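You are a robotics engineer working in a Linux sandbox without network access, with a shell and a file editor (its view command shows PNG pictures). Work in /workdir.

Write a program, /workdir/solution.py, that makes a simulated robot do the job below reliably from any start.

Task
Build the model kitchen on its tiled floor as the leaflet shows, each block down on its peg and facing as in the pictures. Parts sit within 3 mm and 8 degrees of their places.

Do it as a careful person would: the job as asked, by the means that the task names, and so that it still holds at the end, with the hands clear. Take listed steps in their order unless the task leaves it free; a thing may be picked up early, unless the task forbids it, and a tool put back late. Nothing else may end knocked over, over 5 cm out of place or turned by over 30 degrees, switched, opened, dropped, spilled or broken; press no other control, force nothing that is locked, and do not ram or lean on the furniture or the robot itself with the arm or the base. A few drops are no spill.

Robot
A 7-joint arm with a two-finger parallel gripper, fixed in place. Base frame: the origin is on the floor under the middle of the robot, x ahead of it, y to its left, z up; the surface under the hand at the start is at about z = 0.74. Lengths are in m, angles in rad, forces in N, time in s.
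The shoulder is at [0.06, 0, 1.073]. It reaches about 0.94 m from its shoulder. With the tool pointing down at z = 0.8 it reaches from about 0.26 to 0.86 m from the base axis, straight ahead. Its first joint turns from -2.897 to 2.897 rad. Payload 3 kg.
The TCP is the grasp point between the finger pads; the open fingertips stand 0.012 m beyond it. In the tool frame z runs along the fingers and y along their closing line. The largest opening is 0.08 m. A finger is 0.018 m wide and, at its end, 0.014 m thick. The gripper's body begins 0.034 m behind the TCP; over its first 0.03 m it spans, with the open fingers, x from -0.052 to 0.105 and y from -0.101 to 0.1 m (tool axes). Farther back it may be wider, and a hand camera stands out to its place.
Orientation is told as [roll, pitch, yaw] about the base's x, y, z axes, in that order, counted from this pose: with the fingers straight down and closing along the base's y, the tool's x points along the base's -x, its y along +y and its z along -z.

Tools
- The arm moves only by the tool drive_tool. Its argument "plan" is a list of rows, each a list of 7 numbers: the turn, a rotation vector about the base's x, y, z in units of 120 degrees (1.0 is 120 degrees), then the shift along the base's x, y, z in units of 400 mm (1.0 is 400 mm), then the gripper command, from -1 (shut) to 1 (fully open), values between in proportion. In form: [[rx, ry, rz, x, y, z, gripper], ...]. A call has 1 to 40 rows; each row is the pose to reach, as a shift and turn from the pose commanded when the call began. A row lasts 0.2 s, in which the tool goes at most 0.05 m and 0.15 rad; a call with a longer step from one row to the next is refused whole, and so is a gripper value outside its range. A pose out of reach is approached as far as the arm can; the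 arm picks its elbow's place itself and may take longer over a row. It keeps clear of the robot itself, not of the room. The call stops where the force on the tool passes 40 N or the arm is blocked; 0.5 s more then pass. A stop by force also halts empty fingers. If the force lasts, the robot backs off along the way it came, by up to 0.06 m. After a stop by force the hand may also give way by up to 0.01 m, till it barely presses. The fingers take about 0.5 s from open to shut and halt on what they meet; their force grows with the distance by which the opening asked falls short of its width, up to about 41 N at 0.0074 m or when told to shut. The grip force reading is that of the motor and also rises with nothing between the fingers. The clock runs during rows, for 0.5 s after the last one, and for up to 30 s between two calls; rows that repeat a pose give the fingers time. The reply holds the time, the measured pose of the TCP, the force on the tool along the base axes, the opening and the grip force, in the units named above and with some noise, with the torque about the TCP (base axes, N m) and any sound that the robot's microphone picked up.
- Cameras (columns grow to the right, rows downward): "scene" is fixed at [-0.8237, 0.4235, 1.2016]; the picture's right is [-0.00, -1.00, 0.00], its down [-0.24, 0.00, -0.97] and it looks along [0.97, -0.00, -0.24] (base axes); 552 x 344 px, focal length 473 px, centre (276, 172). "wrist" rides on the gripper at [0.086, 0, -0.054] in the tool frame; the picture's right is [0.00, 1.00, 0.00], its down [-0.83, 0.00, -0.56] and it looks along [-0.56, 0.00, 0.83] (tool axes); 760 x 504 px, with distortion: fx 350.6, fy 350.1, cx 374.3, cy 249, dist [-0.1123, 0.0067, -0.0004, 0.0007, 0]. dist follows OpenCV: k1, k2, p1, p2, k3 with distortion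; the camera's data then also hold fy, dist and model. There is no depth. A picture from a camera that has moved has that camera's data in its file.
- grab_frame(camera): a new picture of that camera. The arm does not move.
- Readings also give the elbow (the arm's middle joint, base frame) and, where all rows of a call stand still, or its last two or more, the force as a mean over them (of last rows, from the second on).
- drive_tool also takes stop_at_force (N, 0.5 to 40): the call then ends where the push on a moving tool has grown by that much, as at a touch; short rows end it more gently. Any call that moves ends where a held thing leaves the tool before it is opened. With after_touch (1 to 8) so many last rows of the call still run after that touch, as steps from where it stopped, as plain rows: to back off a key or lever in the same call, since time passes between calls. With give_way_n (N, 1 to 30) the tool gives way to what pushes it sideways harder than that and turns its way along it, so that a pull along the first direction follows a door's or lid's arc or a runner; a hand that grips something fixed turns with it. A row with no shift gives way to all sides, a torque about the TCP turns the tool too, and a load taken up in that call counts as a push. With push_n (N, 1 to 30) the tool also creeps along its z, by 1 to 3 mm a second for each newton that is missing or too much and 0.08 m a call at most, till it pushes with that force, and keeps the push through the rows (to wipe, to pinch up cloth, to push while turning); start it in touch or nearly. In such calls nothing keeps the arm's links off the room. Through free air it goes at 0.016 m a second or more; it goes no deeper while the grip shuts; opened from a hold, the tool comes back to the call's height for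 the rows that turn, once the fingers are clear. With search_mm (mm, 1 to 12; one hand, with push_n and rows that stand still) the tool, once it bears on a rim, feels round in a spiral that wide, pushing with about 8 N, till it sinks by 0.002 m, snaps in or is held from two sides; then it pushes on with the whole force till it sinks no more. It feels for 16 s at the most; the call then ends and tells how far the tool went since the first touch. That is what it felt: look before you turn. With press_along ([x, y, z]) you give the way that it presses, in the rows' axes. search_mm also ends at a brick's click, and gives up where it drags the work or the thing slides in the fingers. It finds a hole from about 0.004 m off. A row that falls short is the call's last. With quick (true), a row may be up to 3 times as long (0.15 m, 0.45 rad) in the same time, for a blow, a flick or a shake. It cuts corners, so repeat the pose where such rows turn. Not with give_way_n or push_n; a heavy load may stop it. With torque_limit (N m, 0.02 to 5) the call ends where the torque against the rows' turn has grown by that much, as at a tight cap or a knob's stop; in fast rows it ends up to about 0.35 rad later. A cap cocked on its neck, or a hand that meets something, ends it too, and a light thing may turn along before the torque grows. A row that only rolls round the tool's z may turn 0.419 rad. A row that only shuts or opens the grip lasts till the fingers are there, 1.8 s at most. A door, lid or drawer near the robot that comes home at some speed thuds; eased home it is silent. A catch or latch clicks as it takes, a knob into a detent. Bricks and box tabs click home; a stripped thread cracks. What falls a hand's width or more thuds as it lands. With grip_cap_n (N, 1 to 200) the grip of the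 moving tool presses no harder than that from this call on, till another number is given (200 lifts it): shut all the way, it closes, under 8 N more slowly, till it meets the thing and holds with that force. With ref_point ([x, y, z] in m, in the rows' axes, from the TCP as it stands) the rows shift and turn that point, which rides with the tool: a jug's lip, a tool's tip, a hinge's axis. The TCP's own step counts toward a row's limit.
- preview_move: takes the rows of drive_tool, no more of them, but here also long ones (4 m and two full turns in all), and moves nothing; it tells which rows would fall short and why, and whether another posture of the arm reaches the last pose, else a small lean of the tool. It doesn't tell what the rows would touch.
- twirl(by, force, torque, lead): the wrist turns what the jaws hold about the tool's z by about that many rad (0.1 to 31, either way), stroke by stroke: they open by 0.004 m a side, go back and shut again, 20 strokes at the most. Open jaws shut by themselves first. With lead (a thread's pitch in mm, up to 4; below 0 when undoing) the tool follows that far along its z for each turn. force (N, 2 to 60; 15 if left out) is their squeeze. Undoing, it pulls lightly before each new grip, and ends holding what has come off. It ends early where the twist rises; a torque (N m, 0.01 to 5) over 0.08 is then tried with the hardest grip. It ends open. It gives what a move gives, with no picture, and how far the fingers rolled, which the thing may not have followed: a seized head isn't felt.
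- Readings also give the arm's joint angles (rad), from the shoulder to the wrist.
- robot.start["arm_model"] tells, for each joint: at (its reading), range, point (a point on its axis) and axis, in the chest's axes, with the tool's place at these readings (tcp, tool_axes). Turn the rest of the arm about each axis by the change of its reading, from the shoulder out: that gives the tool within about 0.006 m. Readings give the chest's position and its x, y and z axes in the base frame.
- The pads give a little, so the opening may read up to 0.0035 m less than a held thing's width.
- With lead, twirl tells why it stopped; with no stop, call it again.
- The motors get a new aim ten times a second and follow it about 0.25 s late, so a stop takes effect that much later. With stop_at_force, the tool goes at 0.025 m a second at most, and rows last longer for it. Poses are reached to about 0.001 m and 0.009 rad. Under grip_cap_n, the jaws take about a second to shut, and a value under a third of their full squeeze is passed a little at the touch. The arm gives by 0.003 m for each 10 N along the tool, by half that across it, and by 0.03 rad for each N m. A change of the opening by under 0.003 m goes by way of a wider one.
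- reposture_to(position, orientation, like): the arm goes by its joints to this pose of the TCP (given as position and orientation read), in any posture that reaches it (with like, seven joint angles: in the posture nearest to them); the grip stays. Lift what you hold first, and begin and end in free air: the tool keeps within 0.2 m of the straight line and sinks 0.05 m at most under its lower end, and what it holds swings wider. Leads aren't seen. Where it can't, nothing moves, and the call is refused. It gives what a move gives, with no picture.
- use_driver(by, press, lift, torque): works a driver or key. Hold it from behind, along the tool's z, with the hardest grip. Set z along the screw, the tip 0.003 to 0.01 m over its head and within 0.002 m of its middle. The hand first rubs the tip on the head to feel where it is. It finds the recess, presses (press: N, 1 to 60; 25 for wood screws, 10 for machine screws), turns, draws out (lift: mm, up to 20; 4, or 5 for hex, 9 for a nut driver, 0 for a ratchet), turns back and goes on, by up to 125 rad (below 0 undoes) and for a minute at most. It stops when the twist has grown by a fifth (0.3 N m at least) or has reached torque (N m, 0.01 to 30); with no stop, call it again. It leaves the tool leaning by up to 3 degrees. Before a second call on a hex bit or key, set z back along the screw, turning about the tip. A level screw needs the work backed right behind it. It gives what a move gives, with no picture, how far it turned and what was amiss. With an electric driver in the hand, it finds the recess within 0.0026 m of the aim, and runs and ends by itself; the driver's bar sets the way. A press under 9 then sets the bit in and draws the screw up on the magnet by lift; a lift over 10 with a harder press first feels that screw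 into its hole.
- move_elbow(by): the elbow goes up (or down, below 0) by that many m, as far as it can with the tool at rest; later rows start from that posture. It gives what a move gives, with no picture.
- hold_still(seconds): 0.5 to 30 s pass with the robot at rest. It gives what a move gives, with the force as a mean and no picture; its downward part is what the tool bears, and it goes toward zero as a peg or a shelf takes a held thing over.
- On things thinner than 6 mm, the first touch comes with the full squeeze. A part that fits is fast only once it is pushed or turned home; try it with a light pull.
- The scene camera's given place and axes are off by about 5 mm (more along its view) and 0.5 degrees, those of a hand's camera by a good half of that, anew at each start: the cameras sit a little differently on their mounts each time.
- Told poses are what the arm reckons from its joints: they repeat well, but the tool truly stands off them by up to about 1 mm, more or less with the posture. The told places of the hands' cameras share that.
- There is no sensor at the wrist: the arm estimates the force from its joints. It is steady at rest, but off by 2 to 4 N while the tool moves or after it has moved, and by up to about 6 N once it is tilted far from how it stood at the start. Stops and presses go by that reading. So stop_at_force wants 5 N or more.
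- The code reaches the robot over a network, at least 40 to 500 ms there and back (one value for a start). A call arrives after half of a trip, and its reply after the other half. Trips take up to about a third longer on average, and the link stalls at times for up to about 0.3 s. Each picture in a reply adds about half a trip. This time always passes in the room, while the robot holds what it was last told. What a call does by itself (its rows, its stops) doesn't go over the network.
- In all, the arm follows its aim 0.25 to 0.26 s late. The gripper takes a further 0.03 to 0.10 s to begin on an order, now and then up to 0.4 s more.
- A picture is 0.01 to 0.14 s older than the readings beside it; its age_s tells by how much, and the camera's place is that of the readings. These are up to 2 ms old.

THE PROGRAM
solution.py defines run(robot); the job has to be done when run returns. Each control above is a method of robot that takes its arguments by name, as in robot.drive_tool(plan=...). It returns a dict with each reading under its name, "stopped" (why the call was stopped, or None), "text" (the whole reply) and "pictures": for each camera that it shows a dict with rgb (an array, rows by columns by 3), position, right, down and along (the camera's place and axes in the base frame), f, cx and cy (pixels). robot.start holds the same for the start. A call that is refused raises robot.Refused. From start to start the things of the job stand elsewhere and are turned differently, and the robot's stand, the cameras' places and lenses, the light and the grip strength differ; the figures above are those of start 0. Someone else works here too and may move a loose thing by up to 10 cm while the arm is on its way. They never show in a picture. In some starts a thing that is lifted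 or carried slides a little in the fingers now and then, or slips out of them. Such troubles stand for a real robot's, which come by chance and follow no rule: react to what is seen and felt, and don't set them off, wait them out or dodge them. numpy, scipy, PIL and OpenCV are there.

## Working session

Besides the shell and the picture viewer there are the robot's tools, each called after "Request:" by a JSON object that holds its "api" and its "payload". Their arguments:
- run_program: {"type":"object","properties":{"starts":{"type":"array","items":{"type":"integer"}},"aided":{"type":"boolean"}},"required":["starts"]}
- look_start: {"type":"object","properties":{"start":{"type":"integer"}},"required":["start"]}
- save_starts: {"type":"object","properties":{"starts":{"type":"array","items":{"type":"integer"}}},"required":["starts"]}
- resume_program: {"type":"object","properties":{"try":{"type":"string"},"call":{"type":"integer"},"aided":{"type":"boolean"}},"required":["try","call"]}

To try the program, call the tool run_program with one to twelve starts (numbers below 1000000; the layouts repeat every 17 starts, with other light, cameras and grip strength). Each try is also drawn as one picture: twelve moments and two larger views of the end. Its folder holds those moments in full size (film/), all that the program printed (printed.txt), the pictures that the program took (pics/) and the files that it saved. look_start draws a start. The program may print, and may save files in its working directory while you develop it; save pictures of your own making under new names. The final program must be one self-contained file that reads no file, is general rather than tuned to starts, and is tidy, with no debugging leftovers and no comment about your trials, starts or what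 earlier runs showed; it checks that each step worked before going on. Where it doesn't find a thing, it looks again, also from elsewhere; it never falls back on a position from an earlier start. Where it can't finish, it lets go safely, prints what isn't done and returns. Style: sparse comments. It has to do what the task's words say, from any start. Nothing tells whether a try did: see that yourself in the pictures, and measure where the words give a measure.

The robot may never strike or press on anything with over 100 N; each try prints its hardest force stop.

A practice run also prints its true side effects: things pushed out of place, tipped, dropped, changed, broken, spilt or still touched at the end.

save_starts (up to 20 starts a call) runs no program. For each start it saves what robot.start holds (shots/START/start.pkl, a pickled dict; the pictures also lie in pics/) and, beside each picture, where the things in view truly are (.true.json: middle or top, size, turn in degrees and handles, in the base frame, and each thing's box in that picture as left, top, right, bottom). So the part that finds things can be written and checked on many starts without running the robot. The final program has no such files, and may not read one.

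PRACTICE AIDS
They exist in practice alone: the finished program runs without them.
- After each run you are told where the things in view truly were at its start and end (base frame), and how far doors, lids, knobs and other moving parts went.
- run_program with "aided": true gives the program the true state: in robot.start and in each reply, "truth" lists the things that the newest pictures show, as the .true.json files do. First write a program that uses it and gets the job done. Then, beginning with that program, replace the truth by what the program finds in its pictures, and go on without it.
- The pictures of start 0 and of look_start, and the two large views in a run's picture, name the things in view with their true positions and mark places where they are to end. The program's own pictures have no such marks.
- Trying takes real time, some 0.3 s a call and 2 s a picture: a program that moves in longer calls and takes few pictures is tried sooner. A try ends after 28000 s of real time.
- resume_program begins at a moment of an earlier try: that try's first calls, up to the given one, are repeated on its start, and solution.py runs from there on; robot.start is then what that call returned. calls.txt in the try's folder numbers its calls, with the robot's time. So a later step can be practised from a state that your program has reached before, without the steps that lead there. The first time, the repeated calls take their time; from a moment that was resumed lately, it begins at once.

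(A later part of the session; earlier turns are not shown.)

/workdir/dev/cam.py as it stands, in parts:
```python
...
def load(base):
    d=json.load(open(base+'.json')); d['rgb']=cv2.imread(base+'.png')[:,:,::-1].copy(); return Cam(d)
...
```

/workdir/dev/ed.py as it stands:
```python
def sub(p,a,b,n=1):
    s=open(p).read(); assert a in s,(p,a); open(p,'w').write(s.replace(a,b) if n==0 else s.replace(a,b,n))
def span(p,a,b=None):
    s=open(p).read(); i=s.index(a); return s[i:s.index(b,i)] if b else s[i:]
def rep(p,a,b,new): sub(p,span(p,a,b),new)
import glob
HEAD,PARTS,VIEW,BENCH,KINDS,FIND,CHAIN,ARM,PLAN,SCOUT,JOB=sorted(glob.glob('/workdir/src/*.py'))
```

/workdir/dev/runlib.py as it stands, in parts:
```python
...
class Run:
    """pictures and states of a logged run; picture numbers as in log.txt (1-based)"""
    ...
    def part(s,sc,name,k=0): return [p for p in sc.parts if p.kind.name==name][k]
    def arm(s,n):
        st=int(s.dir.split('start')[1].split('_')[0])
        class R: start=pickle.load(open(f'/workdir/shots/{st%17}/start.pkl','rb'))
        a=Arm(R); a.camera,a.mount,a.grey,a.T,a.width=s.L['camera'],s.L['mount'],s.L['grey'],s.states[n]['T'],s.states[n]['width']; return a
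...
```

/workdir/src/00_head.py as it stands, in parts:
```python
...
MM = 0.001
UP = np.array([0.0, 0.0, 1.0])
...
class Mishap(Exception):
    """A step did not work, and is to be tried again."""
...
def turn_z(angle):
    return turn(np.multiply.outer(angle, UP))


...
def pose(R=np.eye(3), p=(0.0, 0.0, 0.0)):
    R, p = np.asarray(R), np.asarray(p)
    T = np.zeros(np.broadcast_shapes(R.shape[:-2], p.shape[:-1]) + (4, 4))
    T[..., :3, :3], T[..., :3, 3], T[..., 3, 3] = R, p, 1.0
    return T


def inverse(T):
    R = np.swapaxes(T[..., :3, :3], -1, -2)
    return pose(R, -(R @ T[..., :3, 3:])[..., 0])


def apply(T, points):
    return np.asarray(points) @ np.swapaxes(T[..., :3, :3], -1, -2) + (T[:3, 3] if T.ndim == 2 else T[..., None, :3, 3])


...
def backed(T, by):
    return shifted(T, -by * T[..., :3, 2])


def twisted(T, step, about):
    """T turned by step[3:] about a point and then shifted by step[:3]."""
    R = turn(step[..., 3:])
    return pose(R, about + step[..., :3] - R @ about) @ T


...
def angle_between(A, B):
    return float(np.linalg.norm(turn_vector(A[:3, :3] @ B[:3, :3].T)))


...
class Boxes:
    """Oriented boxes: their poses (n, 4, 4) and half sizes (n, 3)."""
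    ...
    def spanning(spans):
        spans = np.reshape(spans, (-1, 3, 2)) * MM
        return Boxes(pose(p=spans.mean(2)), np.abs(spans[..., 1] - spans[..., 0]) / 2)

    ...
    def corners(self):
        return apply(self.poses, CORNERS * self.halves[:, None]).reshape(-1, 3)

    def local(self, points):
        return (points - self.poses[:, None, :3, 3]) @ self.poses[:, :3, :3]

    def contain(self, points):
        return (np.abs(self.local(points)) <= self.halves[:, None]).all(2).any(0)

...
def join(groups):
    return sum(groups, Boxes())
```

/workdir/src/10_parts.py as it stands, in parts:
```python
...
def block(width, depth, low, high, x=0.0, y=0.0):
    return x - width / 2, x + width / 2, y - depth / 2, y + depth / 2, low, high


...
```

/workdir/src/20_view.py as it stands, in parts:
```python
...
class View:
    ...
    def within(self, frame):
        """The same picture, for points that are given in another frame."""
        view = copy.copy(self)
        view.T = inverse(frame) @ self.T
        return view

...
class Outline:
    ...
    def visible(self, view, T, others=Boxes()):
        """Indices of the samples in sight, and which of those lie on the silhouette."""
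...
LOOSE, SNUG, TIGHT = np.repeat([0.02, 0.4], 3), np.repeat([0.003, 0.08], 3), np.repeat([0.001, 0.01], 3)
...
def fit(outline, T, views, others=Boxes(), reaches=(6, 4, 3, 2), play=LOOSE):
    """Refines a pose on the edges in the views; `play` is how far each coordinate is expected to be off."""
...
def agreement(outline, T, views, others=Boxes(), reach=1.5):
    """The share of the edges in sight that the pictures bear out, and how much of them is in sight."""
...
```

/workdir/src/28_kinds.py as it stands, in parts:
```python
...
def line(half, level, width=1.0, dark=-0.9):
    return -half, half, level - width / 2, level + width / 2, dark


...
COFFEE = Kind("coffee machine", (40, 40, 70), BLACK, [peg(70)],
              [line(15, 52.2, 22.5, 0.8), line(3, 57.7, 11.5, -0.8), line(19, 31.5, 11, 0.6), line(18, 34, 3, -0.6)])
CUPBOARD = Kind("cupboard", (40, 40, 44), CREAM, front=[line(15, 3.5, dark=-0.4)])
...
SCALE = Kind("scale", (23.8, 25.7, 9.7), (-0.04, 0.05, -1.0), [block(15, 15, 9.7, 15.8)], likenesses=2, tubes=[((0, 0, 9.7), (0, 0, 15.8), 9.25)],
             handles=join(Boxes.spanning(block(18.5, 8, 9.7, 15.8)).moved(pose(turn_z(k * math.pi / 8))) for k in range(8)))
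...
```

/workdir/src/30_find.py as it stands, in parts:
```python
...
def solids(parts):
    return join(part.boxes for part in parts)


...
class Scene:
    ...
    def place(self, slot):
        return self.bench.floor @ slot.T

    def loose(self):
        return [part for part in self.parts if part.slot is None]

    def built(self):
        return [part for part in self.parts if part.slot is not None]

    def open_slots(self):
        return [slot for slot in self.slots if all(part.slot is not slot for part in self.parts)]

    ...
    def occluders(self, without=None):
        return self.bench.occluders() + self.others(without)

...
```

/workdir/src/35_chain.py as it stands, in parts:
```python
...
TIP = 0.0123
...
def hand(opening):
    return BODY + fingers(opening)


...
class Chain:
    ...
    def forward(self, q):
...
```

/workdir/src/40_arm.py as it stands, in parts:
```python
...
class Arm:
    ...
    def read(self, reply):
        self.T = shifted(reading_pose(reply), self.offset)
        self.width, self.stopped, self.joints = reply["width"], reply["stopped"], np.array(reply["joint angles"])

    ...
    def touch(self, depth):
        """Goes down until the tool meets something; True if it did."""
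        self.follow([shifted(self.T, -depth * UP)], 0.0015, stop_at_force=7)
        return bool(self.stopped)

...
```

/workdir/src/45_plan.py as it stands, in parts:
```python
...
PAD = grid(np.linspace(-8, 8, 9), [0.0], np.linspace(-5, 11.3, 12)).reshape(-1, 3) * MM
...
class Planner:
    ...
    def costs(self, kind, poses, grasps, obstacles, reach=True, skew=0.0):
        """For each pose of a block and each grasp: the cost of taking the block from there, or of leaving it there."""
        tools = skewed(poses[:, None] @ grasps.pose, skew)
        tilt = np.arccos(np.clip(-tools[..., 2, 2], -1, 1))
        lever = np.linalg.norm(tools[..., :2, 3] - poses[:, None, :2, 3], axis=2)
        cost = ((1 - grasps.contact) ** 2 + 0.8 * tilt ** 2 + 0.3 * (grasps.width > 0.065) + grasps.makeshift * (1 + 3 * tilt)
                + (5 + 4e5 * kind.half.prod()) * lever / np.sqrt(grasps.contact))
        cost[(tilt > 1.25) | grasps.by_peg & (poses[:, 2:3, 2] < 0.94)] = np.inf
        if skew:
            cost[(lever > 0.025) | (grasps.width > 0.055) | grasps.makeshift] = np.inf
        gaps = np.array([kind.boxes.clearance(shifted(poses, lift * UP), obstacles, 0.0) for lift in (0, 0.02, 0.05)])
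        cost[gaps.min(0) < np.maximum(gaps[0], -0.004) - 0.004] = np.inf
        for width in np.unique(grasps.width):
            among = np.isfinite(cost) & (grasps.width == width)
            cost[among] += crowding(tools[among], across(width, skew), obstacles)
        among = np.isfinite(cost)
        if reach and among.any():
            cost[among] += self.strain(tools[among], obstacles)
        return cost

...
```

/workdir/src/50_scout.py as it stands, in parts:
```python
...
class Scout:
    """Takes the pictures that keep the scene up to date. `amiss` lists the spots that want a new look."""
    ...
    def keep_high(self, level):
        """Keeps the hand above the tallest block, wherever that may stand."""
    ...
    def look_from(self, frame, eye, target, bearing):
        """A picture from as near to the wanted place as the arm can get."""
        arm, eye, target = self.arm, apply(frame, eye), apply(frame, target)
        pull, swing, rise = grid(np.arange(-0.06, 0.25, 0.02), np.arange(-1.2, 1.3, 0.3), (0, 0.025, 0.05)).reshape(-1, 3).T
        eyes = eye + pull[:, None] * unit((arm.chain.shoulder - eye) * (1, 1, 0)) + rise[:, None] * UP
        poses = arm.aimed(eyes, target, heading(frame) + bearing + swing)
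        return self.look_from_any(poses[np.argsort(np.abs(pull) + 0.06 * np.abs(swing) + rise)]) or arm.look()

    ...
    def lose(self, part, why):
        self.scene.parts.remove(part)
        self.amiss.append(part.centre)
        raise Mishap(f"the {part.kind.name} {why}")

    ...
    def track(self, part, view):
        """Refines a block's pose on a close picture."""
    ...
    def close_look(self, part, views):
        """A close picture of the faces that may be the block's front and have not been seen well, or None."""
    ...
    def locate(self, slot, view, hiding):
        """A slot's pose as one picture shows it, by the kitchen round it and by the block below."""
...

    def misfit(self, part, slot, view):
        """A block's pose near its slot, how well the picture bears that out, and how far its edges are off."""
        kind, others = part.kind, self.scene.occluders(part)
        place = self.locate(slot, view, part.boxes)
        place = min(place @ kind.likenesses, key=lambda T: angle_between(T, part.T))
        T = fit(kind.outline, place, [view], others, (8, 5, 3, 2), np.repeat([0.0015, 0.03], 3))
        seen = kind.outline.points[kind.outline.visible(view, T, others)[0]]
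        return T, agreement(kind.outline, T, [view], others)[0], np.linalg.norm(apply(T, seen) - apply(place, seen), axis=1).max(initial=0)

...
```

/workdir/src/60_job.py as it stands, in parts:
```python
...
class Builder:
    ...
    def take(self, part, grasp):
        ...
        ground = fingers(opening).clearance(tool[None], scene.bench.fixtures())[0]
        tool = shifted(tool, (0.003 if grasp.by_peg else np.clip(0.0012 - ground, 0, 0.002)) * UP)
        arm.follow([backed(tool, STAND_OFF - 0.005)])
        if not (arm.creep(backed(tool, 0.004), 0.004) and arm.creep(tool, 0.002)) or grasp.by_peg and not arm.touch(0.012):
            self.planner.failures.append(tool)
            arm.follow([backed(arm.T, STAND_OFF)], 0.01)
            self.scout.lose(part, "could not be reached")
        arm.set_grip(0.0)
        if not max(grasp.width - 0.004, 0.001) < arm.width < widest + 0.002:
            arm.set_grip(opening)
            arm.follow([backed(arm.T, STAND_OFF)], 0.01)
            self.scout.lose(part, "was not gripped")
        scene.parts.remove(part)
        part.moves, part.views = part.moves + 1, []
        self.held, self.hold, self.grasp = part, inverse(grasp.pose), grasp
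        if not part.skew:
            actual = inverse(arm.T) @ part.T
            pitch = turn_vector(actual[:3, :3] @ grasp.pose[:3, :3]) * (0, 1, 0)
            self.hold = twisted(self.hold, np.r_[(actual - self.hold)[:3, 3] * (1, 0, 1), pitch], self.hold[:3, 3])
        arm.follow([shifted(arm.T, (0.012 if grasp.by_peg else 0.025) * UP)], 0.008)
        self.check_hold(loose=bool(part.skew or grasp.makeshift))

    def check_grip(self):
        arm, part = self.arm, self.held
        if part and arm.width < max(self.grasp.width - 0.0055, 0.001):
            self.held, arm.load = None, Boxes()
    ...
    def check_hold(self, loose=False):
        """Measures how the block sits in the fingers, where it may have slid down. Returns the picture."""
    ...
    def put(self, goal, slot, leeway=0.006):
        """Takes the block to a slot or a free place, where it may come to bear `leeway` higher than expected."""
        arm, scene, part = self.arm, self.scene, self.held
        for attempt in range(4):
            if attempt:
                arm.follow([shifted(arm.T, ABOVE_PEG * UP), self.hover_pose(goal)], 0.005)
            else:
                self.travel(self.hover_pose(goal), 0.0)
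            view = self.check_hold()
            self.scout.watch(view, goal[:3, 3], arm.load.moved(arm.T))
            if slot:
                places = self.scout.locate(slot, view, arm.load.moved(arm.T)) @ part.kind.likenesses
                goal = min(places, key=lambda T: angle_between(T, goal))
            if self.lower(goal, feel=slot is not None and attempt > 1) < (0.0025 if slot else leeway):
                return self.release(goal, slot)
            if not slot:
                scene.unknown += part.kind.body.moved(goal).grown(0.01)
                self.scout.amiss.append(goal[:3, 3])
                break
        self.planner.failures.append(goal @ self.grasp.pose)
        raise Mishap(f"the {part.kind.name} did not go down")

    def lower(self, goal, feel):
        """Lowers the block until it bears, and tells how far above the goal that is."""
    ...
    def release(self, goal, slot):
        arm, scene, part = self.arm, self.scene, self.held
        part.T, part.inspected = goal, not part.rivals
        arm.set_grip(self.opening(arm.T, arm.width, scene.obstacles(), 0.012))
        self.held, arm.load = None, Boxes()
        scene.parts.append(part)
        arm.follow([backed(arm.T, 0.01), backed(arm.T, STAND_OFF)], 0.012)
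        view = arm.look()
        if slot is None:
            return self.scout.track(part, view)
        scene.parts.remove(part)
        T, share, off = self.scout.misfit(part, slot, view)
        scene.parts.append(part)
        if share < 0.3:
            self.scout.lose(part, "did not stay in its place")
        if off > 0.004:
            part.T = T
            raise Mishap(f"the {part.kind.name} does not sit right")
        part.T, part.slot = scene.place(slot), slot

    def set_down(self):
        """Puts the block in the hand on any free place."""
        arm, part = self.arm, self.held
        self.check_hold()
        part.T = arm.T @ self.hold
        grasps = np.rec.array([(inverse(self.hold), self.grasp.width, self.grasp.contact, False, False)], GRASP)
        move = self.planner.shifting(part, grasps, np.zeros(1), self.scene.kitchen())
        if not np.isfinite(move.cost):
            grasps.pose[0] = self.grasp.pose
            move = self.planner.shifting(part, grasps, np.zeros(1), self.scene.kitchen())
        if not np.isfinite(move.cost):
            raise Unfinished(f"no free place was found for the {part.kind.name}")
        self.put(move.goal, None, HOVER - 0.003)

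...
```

View /workdir/pics/a.png

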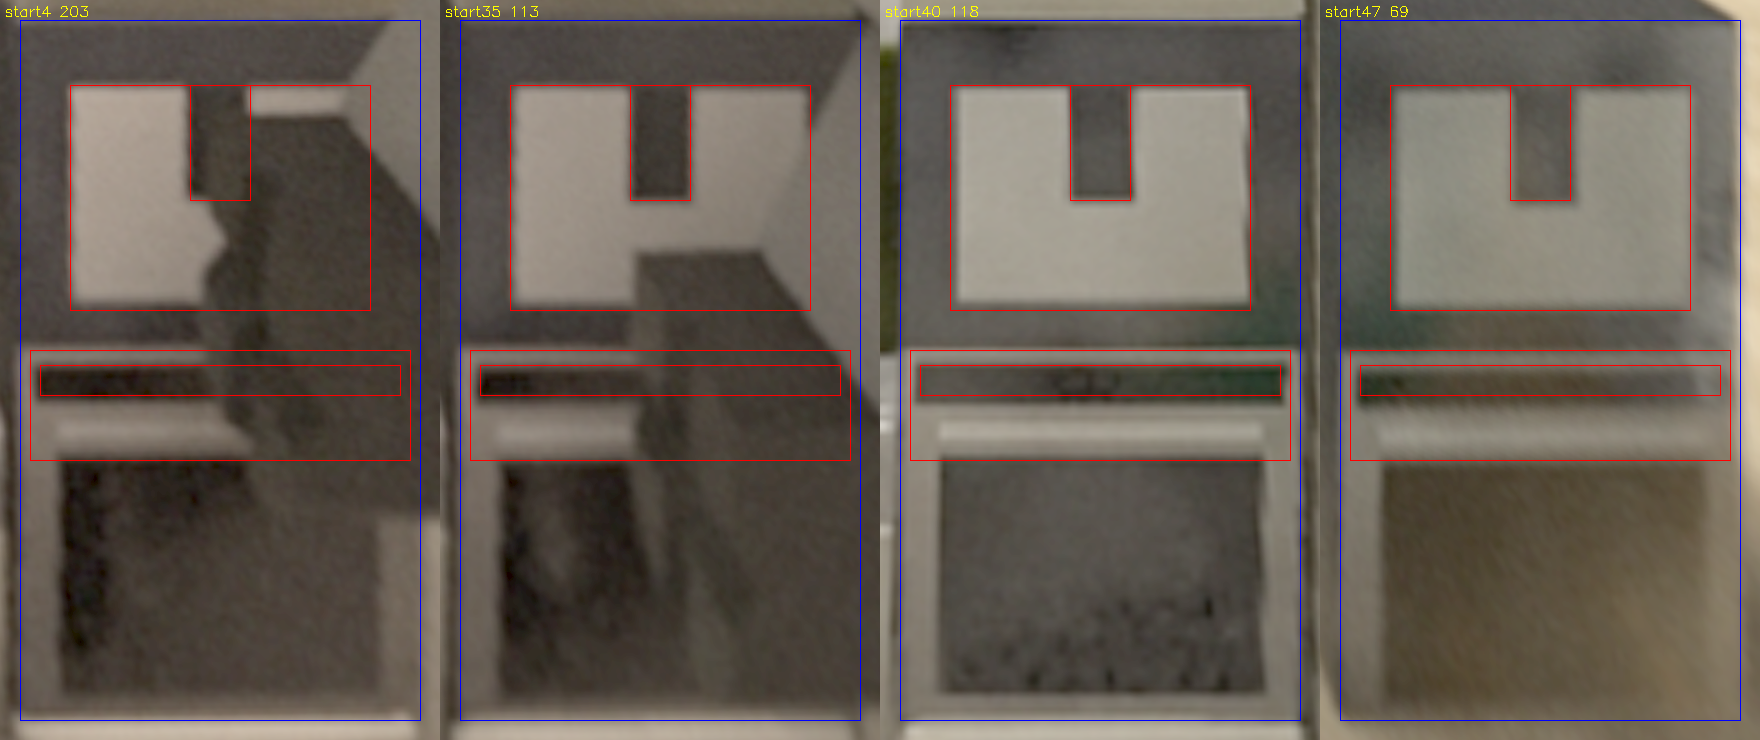

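```bash
cd /workdir; cat > /tmp/p3.py <<'E'
exec(open('/workdir/dev/ed.py').read())
sub(KINDS,'[line(15, 52.2, 22.5, 0.8), line(3, 57.7, 11.5, -0.8), line(19, 31.5, 11, 0.6), line(18, 34, 3, -0.6)]',
 '[line(14.8, 52.4, 21.9, 0.8), line(3, 57.7, 11.5, -0.8), line(20, 18.6, 37.2, 0.6), line(18.6, 33.6, 3.8, -0.6), line(16.2, 14.3, 23.4, -0.6)]')
sub(JOB,'''        if not max(grasp.width - 0.004, 0.001) < arm.width < widest + 0.002:
''','''        felt = grasp.width if grasp.makeshift or part.skew else min(2 * part.kind.half, key=lambda side: abs(side - 0.0004 - arm.width))
        if not max(grasp.width - 0.004, 0.001) < arm.width < widest + 0.002 or abs(felt - grasp.width) > MM:
''')
sub(JOB,'"was not gripped"','"was not gripped as planned"')
sub(JOB,'''        self.check_hold(loose=bool(part.skew or grasp.makeshift))
''','''        self.check_hold(loose=bool(part.skew or grasp.makeshift))
        if not grasp.makeshift and arm.load.contain(PAD).mean() < 0.4 * grasp.contact and arm.touch(0.035):
            self.release(arm.T @ self.hold, None)
            raise Mishap(f"the {part.kind.name} slid too far in the fingers")
''')
sub(JOB,'''            if self.lower(goal, feel=slot is not None and attempt > 1) < (0.0025 if slot else leeway):
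''','''            height = self.lower(goal, feel=slot is not None and attempt > 1)
            if abs(height) < 0.0028 if slot else height < leeway:
''')
sub(PLAN,'''        cost = ((1 - grasps.contact) ** 2 +''','''        reach_up = np.abs(poses[:, 2:3, :3]) @ kind.half
        overlap = (poses[:, 2:3, 3] + reach_up - backed(tools, -TIP)[..., 2, 3]) / np.minimum(2 * reach_up, 0.04)
        cost = ((1 - grasps.contact) ** 2 + np.clip(1 - overlap, 0, 1) ** 2 * ~grasps.makeshift +''')
E
python3 /tmp/p3.py; grep -n "cost = ((1" -B3 -A3 src/45_plan.py; cat dev/all.sh; ls /tmp/sc*.pkl | wc -l
```

```text
102-        lever = np.linalg.norm(tools[..., :2, 3] - poses[:, None, :2, 3], axis=2)
103-        reach_up = np.abs(poses[:, 2:3, :3]) @ kind.half
104-        overlap = (poses[:, 2:3, 3] + reach_up - backed(tools, -TIP)[..., 2, 3]) / np.minimum(2 * reach_up, 0.04)
105:        cost = ((1 - grasps.contact) ** 2 + np.clip(1 - overlap, 0, 1) ** 2 * ~grasps.makeshift + 0.8 * tilt ** 2 + 0.3 * (grasps.width > 0.065) + grasps.makeshift * (1 + 3 * tilt)
106-                + (5 + 4e5 * kind.half.prod()) * lever / np.sqrt(grasps.contact))
107-        cost[(tilt > 1.25) | grasps.by_peg & (poses[:, 2:3, 2] < 0.94)] = np.inf
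108-        if skew:
#!/bin/bash
cd /workdir; (python3 $1 17 19 21 23 25 27 29 31 33 > /tmp/o1 2>&1 &  python3 $1 18 20 22 24 26 28 30 32 >/tmp/o2 2>&1; wait); sort -s -n -k1,1 /tmp/o1 /tmp/o2
17
```

```bash
cd /workdir; cat > /tmp/p4.py <<'E'
exec(open('/workdir/dev/ed.py').read())
sub(JOB,'arm.load.contain(PAD)','arm.load[:1].contain(PAD)')
rep(SCOUT,'    def misfit(',None,'''    def aligned(self, slot, view):
        """The picture with its camera's place corrected, so that it shows the slot just where the scene has it."""
        return view.within(self.locate(slot, view, Boxes()) @ inverse(self.scene.place(slot)))

    def misfit(self, part, views):
        """A block's pose on or round its peg, how well the pictures bear that out, and how far its edges are off."""
        kind, others = part.kind, self.scene.occluders(part)
        in_sight = agreement(kind.marked, part.T, views, others)[1] + 1

        def rated(T, play):
            T = fit(kind.marked, T, views, others, (8, 5, 3, 2), play)
            share, amount = agreement(kind.marked, T, views, others)
            return share * min(1.0, 1.1 * amount / in_sight), T

        share, T = rated(part.T, np.repeat([0.001, 0.02], 3))
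        if share < 0.7:
            lean = min(0.2, 0.003 / kind.half[:2].min())
            steps = np.random.default_rng(0).normal((0, 0, 0.003, 0, 0, 0), (0.003, 0.003, 0.0015, lean, lean, 0.1), (80, 6))
            other = max((rated(twisted(part.T, step, part.centre), SNUG) for step in steps), key=lambda pair: pair[0])
            share, T = other if other[0] > share + 0.1 else (share, T)
        seen = kind.marked.points[np.concatenate([kind.marked.visible(view, T, others)[0] for view in views])]
        return T, share, np.linalg.norm(apply(T, seen) - apply(part.T, seen), axis=1).max(initial=0)

    def verify(self, part, slot, views):
        """Checks that a block sits in its slot, on closer pictures if these leave doubt."""
        scene, views = self.scene, [self.aligned(slot, view) for view in views]
        part.T = min(scene.place(slot) @ part.kind.likenesses, key=lambda T: angle_between(T, part.T))
        for looks in range(3):
            T, share, off = self.misfit(part, views)
            view = self.close_look(part, views) if looks < 2 and (share < 0.55 or off > 0.0028) else None
            if view is None:
                break
            views = views[:3 if looks else 1] + [self.aligned(slot, view)]
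        if share > 0.35 and off < 0.0035:
            part.slot = slot
            return
        scene.unseat(part)
        if share <= 0.35:
            self.lose(part, "has left its place")
        part.T = T
        raise Mishap(f"the {part.kind.name} does not sit right")

    def check_kitchen(self):
        """Looks over the finished kitchen; True if every block is still in its place."""
        scene = self.scene
        self.keep_high(scene.bench.frame[2, 3])
        views = [self.look_from(scene.bench.floor, (x, -0.13, 0.27), (0.2 * x, 0.02, 0.05), math.pi / 2 + 4 * x) for x in (0, -0.13, 0.13)]
        scene.unknown = Boxes()
        for part in scene.built():
            if agreement(part.kind.marked, part.T, views, scene.occluders(part))[1] > 40:
                self.verify(part, part.slot, views)
        return True
''')
rep(JOB,'''        if slot is None:
            return self.scout.track''','    def set_down','''        if slot:
            self.scout.verify(part, slot, [view])
        else:
            self.scout.track(part, view)

''')
sub(FIND,'''    def open_slots(self):''','''    def unseat(self, part):
        """Counts a block as loose again, and so the blocks on it."""
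        for other in self.built():
            if part.slot and other.slot and other.slot.on is part.slot:
                self.unseat(other)
        part.slot, part.inspected, part.views = None, False, []

    def open_slots(self):''')
E
python3 /tmp/p4.py
cat > dev/seat.py <<'E'
exec(open('/workdir/dev/runlib.py').read())
for name in sys.argv[1:]:
    R=Run(name); ns=sorted(R.states); o=[]
    def fix(p,w):
        if p.kind is SCALE and name[-2:] in('35','44','45'): p.T=p.T@pose(turn_z(math.pi/2))
    for n in ns[20:-1]:
        a,b=R.states[n],R.states[n+1]
        new=[p for p in b['parts'] if p[2] is not None and all(q[2]!=p[2] for q in a['parts'])]
        if new and not a['held']:
            sc=R.scene(n); slot=sc.slots[new[0][2]]; part=sc.parts[-1]; S=Scout(R.arm(n),sc)
            part.T=sc.place(slot); fix(part,0); v=S.aligned(slot,R.view(n)); T,share,off=S.misfit(part,[v])
            if share<.62 or off>.0022: o.append(f'{n}:{part.kind.name[:8]} {share:.2f}/{off*1e3:.1f}')
    print(name[4:],'release',' | '.join(o),flush=True)
    n=ns[-1]; sc=R.scene(n)
    if sc.open_slots(): continue
    V=[R.view(k) for k in range(n-2,n+1)]; S=Scout(R.arm(n),sc); o=[]
    for p in sc.built():
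        fix(p,0)
    for p in sc.built():
        am=agreement(p.kind.marked,p.T,V,sc.occluders(p))[1]
        T,share,off=S.misfit(p,[S.aligned(p.slot,v) for v in V])
        if share<.58 or off>.0022: o.append(f'{p.kind.name[:8]} {share:.2f}/{off*1e3:.1f} n{am:.0f}')
    print(name[4:],'final',' | '.join(o),flush=True)
E
time (python3 dev/seat.py 015_start35 015_start40 015_start41 015_start42 014_start2 > /tmp/h1.txt 2>&1 & python3 dev/seat.py 015_start44 015_start45 015_start47 014_start4 > /tmp/h2.txt 2>&1; wait); cat /tmp/h1.txt /tmp/h2.txt
```

```text
start35 release 29:wide dra 0.58/0.8 | 77:cupboard 0.55/1.1 | 98:larder 0.64/2.3
start35 final island u 0.57/10.4 n146 | island u 0.54/1.1 n211
start40 release 
start40 final wide dra 0.74/2.2 n346
start41 release 36:wide dra 0.58/0.9 | 144:tap 0.55/0.9 | 152:scale 0.55/14.6
start41 final wide dra 0.72/2.2 n346 | island u 0.57/1.0 n148 | scale 0.65/14.1 n354
start42 release 
start42 final 
start2 release 152:tap 0.58/1.2
start2 final island u 0.47/0.9 n154
start44 release 
start44 final 
start45 release 25:wide dra 0.60/0.6 | 157:scale 0.86/8.6
start45 final fridge 0.76/2.2 n584 | island u 0.59/5.7 n148 | scale 0.83/9.5 n364
start47 release 32:wide dra 0.58/0.9
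start47 final splashba 0.83/2.6 n180 | island u 0.61/14.4 n147
start4 release 62:wide dra 0.59/0.7 | 100:hood 0.61/0.7 | 136:cupboard 0.55/1.1 | 269:tap 0.57/0.9
start4 final larder 0.73/2.6 n556 | island u 0.52/1.0 n143
real	1m19.635s
user	2m28.185s
sys	0m6.327s
```

```bash
cd /workdir; python3 - <<'E'
exec(open('/workdir/dev/ed.py').read())
sub(SCOUT,'''            if agreement(part.kind.marked, part.T, views, scene.occluders(part))[1] > 40:
''','''            if not scene.others(part).contain(apply(part.T, (part.kind.half + 0.007)[None] * UP))[0]:
''')
sub(SCOUT,'''"""Looks over the finished kitchen; True if every block is still in its place."""''','''"""Looks over the finished kitchen; True if the uppermost blocks, and so all, are still in their places."""''')
E
awk '/^  68[5-9] |^  69[0-9] |^  70[0-3] /{print substr($0,1,260)} ' runs/015_start44/log.txt; cat > /tmp/t7.py <<'E'
exec(open('/workdir/dev/runlib.py').read())
R=Run('015_start44'); n=min(k for k,s in R.states.items() if s['call']>=692); arm=R.arm(n); sc=R.scene(n); C=arm.chain
q=np.array([[0.1,1.0,0.2,1.2,-0.9,0.6,-1.8]]); T,P,A=C.forward(q); print(T[0],P[0])
groups={'leaflet':sc.bench.leaflet,'trays':sc.bench.trays,'built':solids(sc.built()),'loose':solids(sc.loose())}
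for k,b in groups.items():
    if len(b):
        spots=np.array([P[0,5]+f*(P[0,3]-P[0,5]) for f in (0,.25,.5,.75)]+[P[0,6]])
        print(k,np.linalg.norm(np.maximum(np.abs(b.local(spots))-b.halves[:,None],0),axis=2).min(0))
print(sc.bench.leaflet.corners(),sc.bench.trays.corners())
def dev(q0,q1):
    q=np.linspace(q0,q1,21); T=C.forward(q)[0]; p=T[:,:3,3]
    low=apply(T,(hand(.04)+Boxes.spanning(block(40,40,-20,130))).corners())[...,2].min(1)
    print(p[0],p[-1],'sink',round(p[0,2]-p[:,2].min(),3),'low sink',round(low[0]-low.min(),3),'tilt',round(np.arccos(-T[:,2,2].max()),2))
for q in ([2.9,0.8,-1.9,2.7,1.5,0.5,-1.0],[2.2,0.9,-1.2,2.5,2.2,0.5,-1.5],[-0.8,-0.7,1.9,2.6,2.2,0.4,-1.6],[-0.6,0.8,2.5,2.5,-0.8,1.8,-0.1],[2.7,0.1,-1.7,2.5,2.1,-0.1,-1.8],[0,1.1,0,.3,0,1.7,0],[0,.3,0,2.2,2.8,-.5,0]):
    dev(q,[q[0],0,q[2],1.9,0,1.24,q[6]])
E
python3 /tmp/t7.py
```

```text
  685 t=1455 cpu=212 n=20  [0.8627, 0.2266, 0.8099] w 0.0795 F [0.9, 1.7, 0.0] q 0.6 1.4 -0.7 0.8 0.2 0.9 1.2  
  686 pic 177
  687 t=1460 cpu=212 n=20  [0.7987, 0.1686, 0.8665] w 0.0795 F [-0.4, 2.2, 0.6] q 0.3 0.8 -0.1 1.6 0.2 0.5 -0.3  
  688 pic 178
  689 t=1465 cpu=214 n=16  [0.8738, 0.1741, 0.8077] w 0.0795 F [-2.3, 0.1, 0.0] q -0.0 1.2 0.3 0.9 0.2 0.8 -1.3  
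  690 pic 179
  691 t=1472 cpu=214 n=30  [0.7676, 0.3242, 0.8738] w 0.0795 F [1.6, 0.3, 1.4] q 1.0 1.1 -0.7 1.3 0.1 0.8 1.3  
  692 pic 180
  693 t=1475 cpu=215 n=0 {'by': 0.3} [0.7678, 0.3242, 0.8738] w 0.0795 F [1.1, 0.9, 2.1] q 0.7 0.9 -0.3 1.3 -0.4 0.9 1.6  
  694 t=1482 cpu=215 n=29  [0.8377, 0.2374, 0.8344] w 0.0261 F [1.2, 0.0, 0.7] q 0.2 1.0 0.1 1.2 -0.8 0.6 -1.1  
  695 t=1484 cpu=215 n=10  [0.8591, 0.2156, 0.8409] w 0.0261 F [0.6, 0.7, 1.7] q 0.1 1.0 0.2 1.2 -0.9 0.6 -1.8 stopped in row 8: the arm was blocked (forearm on something outside); the c 
  696 t=1486 cpu=215 n=7 {'stop_at_force': 8} [0.8589, 0.2162, 0.8704] w 0.0261 F [2.2, 1.0, -0.4] q 0.1 1.0 0.2 1.2 -0.9 0.6 -1.8  
  697 t=1490 cpu=216 n=7  [0.8547, 0.2144, 0.8244] w 0.0261 F [1.3, 0.4, 1.5] q 0.1 1.1 0.2 1.2 -0.9 0.6 -1.8  
  698 pic 181
  699 t=1491 cpu=216 n=1  [0.8615, 0.2147, 0.8217] w 0.0261 F [1.4, 0.5, 1.3] q 0.1 1.1 0.2 1.1 -0.9 0.7 -1.9  
  700 t=1494 cpu=216 n=13 {'stop_at_force': 8} [0.8842, 0.2047, 0.7779] w 0.0261 F [0.8, -0.2, 1.1] q 0.1 1.3 0.2 0.9 -0.8 0.7 -2.0  
  701 t=1495 cpu=216 n=3 {'stop_at_force': 8} [0.8861, 0.2051, 0.7742] w 0.0261 F [0.8, 0.7, 1.2] q 0.2 1.3 0.2 0.8 -0.8 0.7 -2.0  
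  702 t=1496 cpu=216 n=1  [0.8861, 0.205, 0.7741] w 0.0034 F [1.5, 0.3, 1.4] q 0.2 1.3 0.2 0.8 -0.8 0.7 -2.0  
  703 t=1498 cpu=216 n=4  [0.8863, 0.2047, 0.7991] w 0.0034 F [1.7, -0.1, 1.1] q 0.1 1.3 0.2 0.9 -0.8 0.7 -2.0  
[[ 0.7179 -0.4612  0.5216  0.8754]
 [-0.4198 -0.8844 -0.2041  0.1725]
 [ 0.5554 -0.0724 -0.8285  0.8676]
 [ 0.      0.      0.      1.    ]] [[ 0.0601 -0.0001  1.0729]
 [ 0.0601 -0.0001  1.0729]
 [ 0.3247  0.0264  1.2436]
 [ 0.3665  0.0471  1.1755]
 [ 0.7136  0.1475  1.0218]
 [ 0.7136  0.1475  1.0218]
 [ 0.8233  0.193   0.9504]]
leaflet [0.32   0.4012 0.4875 0.5739 0.2143]
trays [0.3298 0.4233 0.5185 0.6146 0.2014]
built [0.1797 0.1877 0.2388 0.3133 0.2114]
loose [0.2709 0.3247 0.3959 0.4759 0.1888]
[[0.504  0.6261 0.7495]
 [0.6082 0.7334 1.0095]
 [0.5768 0.7039 0.6881]
 [0.681  0.8113 0.9482]
 [0.8094 0.3377 0.7462]
 [0.9136 0.4451 1.0062]
 [0.8822 0.4156 0.6849]
 [0.9864 0.523  0.9449]] [[ 0.4597  0.9035  0.737 ]
 [ 0.4597  0.9035  0.803 ]
 [ 0.3427  0.7858  0.737 ]
 [ 0.3427  0.7858  0.803 ]
 [ 0.3029  1.0593  0.737 ]
 [ 0.3029  1.0593  0.803 ]
 [ 0.1859  0.9415  0.737 ]
 [ 0.1859  0.9415  0.803 ]
 [ 1.2968  0.0719  0.737 ]
 [ 1.2968  0.0719  0.803 ]
 [ 1.1798 -0.0459  0.737 ]
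 [ 1.1798 -0.0459  0.803 ]
 [ 1.0762  0.2911  0.737 ]
 [ 1.0762  0.2911  0.803 ]
 [ 0.9592  0.1733  0.737 ]
 [ 0.9592  0.1733  0.803 ]]
[0.371  0.3354 1.0156] [0.363  0.4717 1.1359] sink 0.001 low sink 0.005 tilt 0.63
[0.4257 0.3143 0.8406] [0.363  0.4717 1.1359] sink 0.0 low sink 0.0 tilt 0.59
[0.37   0.3149 0.8508] [0.3145 0.4996 1.1359] sink 0.0 low sink 0.0 tilt 0.56
[0.1137 0.3188 1.1186] [-0.1213  0.5304  1.1359] sink 0.0 low sink 0.0 tilt 0.56
[0.3943 0.325  0.9556] [0.3631 0.4717 1.1359] sink 0.0 low sink 0.0 tilt 0.82
[0.8399 0.     1.086 ] [0.6208 0.0001 1.1359] sink 0.0 low sink 0.0 tilt 0.04
[ 0.4786 -0.0592  0.8809] [0.6208 0.0001 1.1359] sink 0.0 low sink 0.0 tilt 0.93
```

```bash
cd /workdir; wc -l src/*.py
```

```text
   171 src/00_head.py
    23 src/10_parts.py
   287 src/20_view.py
   116 src/25_bench.py
   151 src/28_kinds.py
   317 src/30_find.py
    78 src/35_chain.py
   162 src/40_arm.py
   295 src/45_plan.py
   255 src/50_scout.py
   246 src/60_job.py
  2101 total
```

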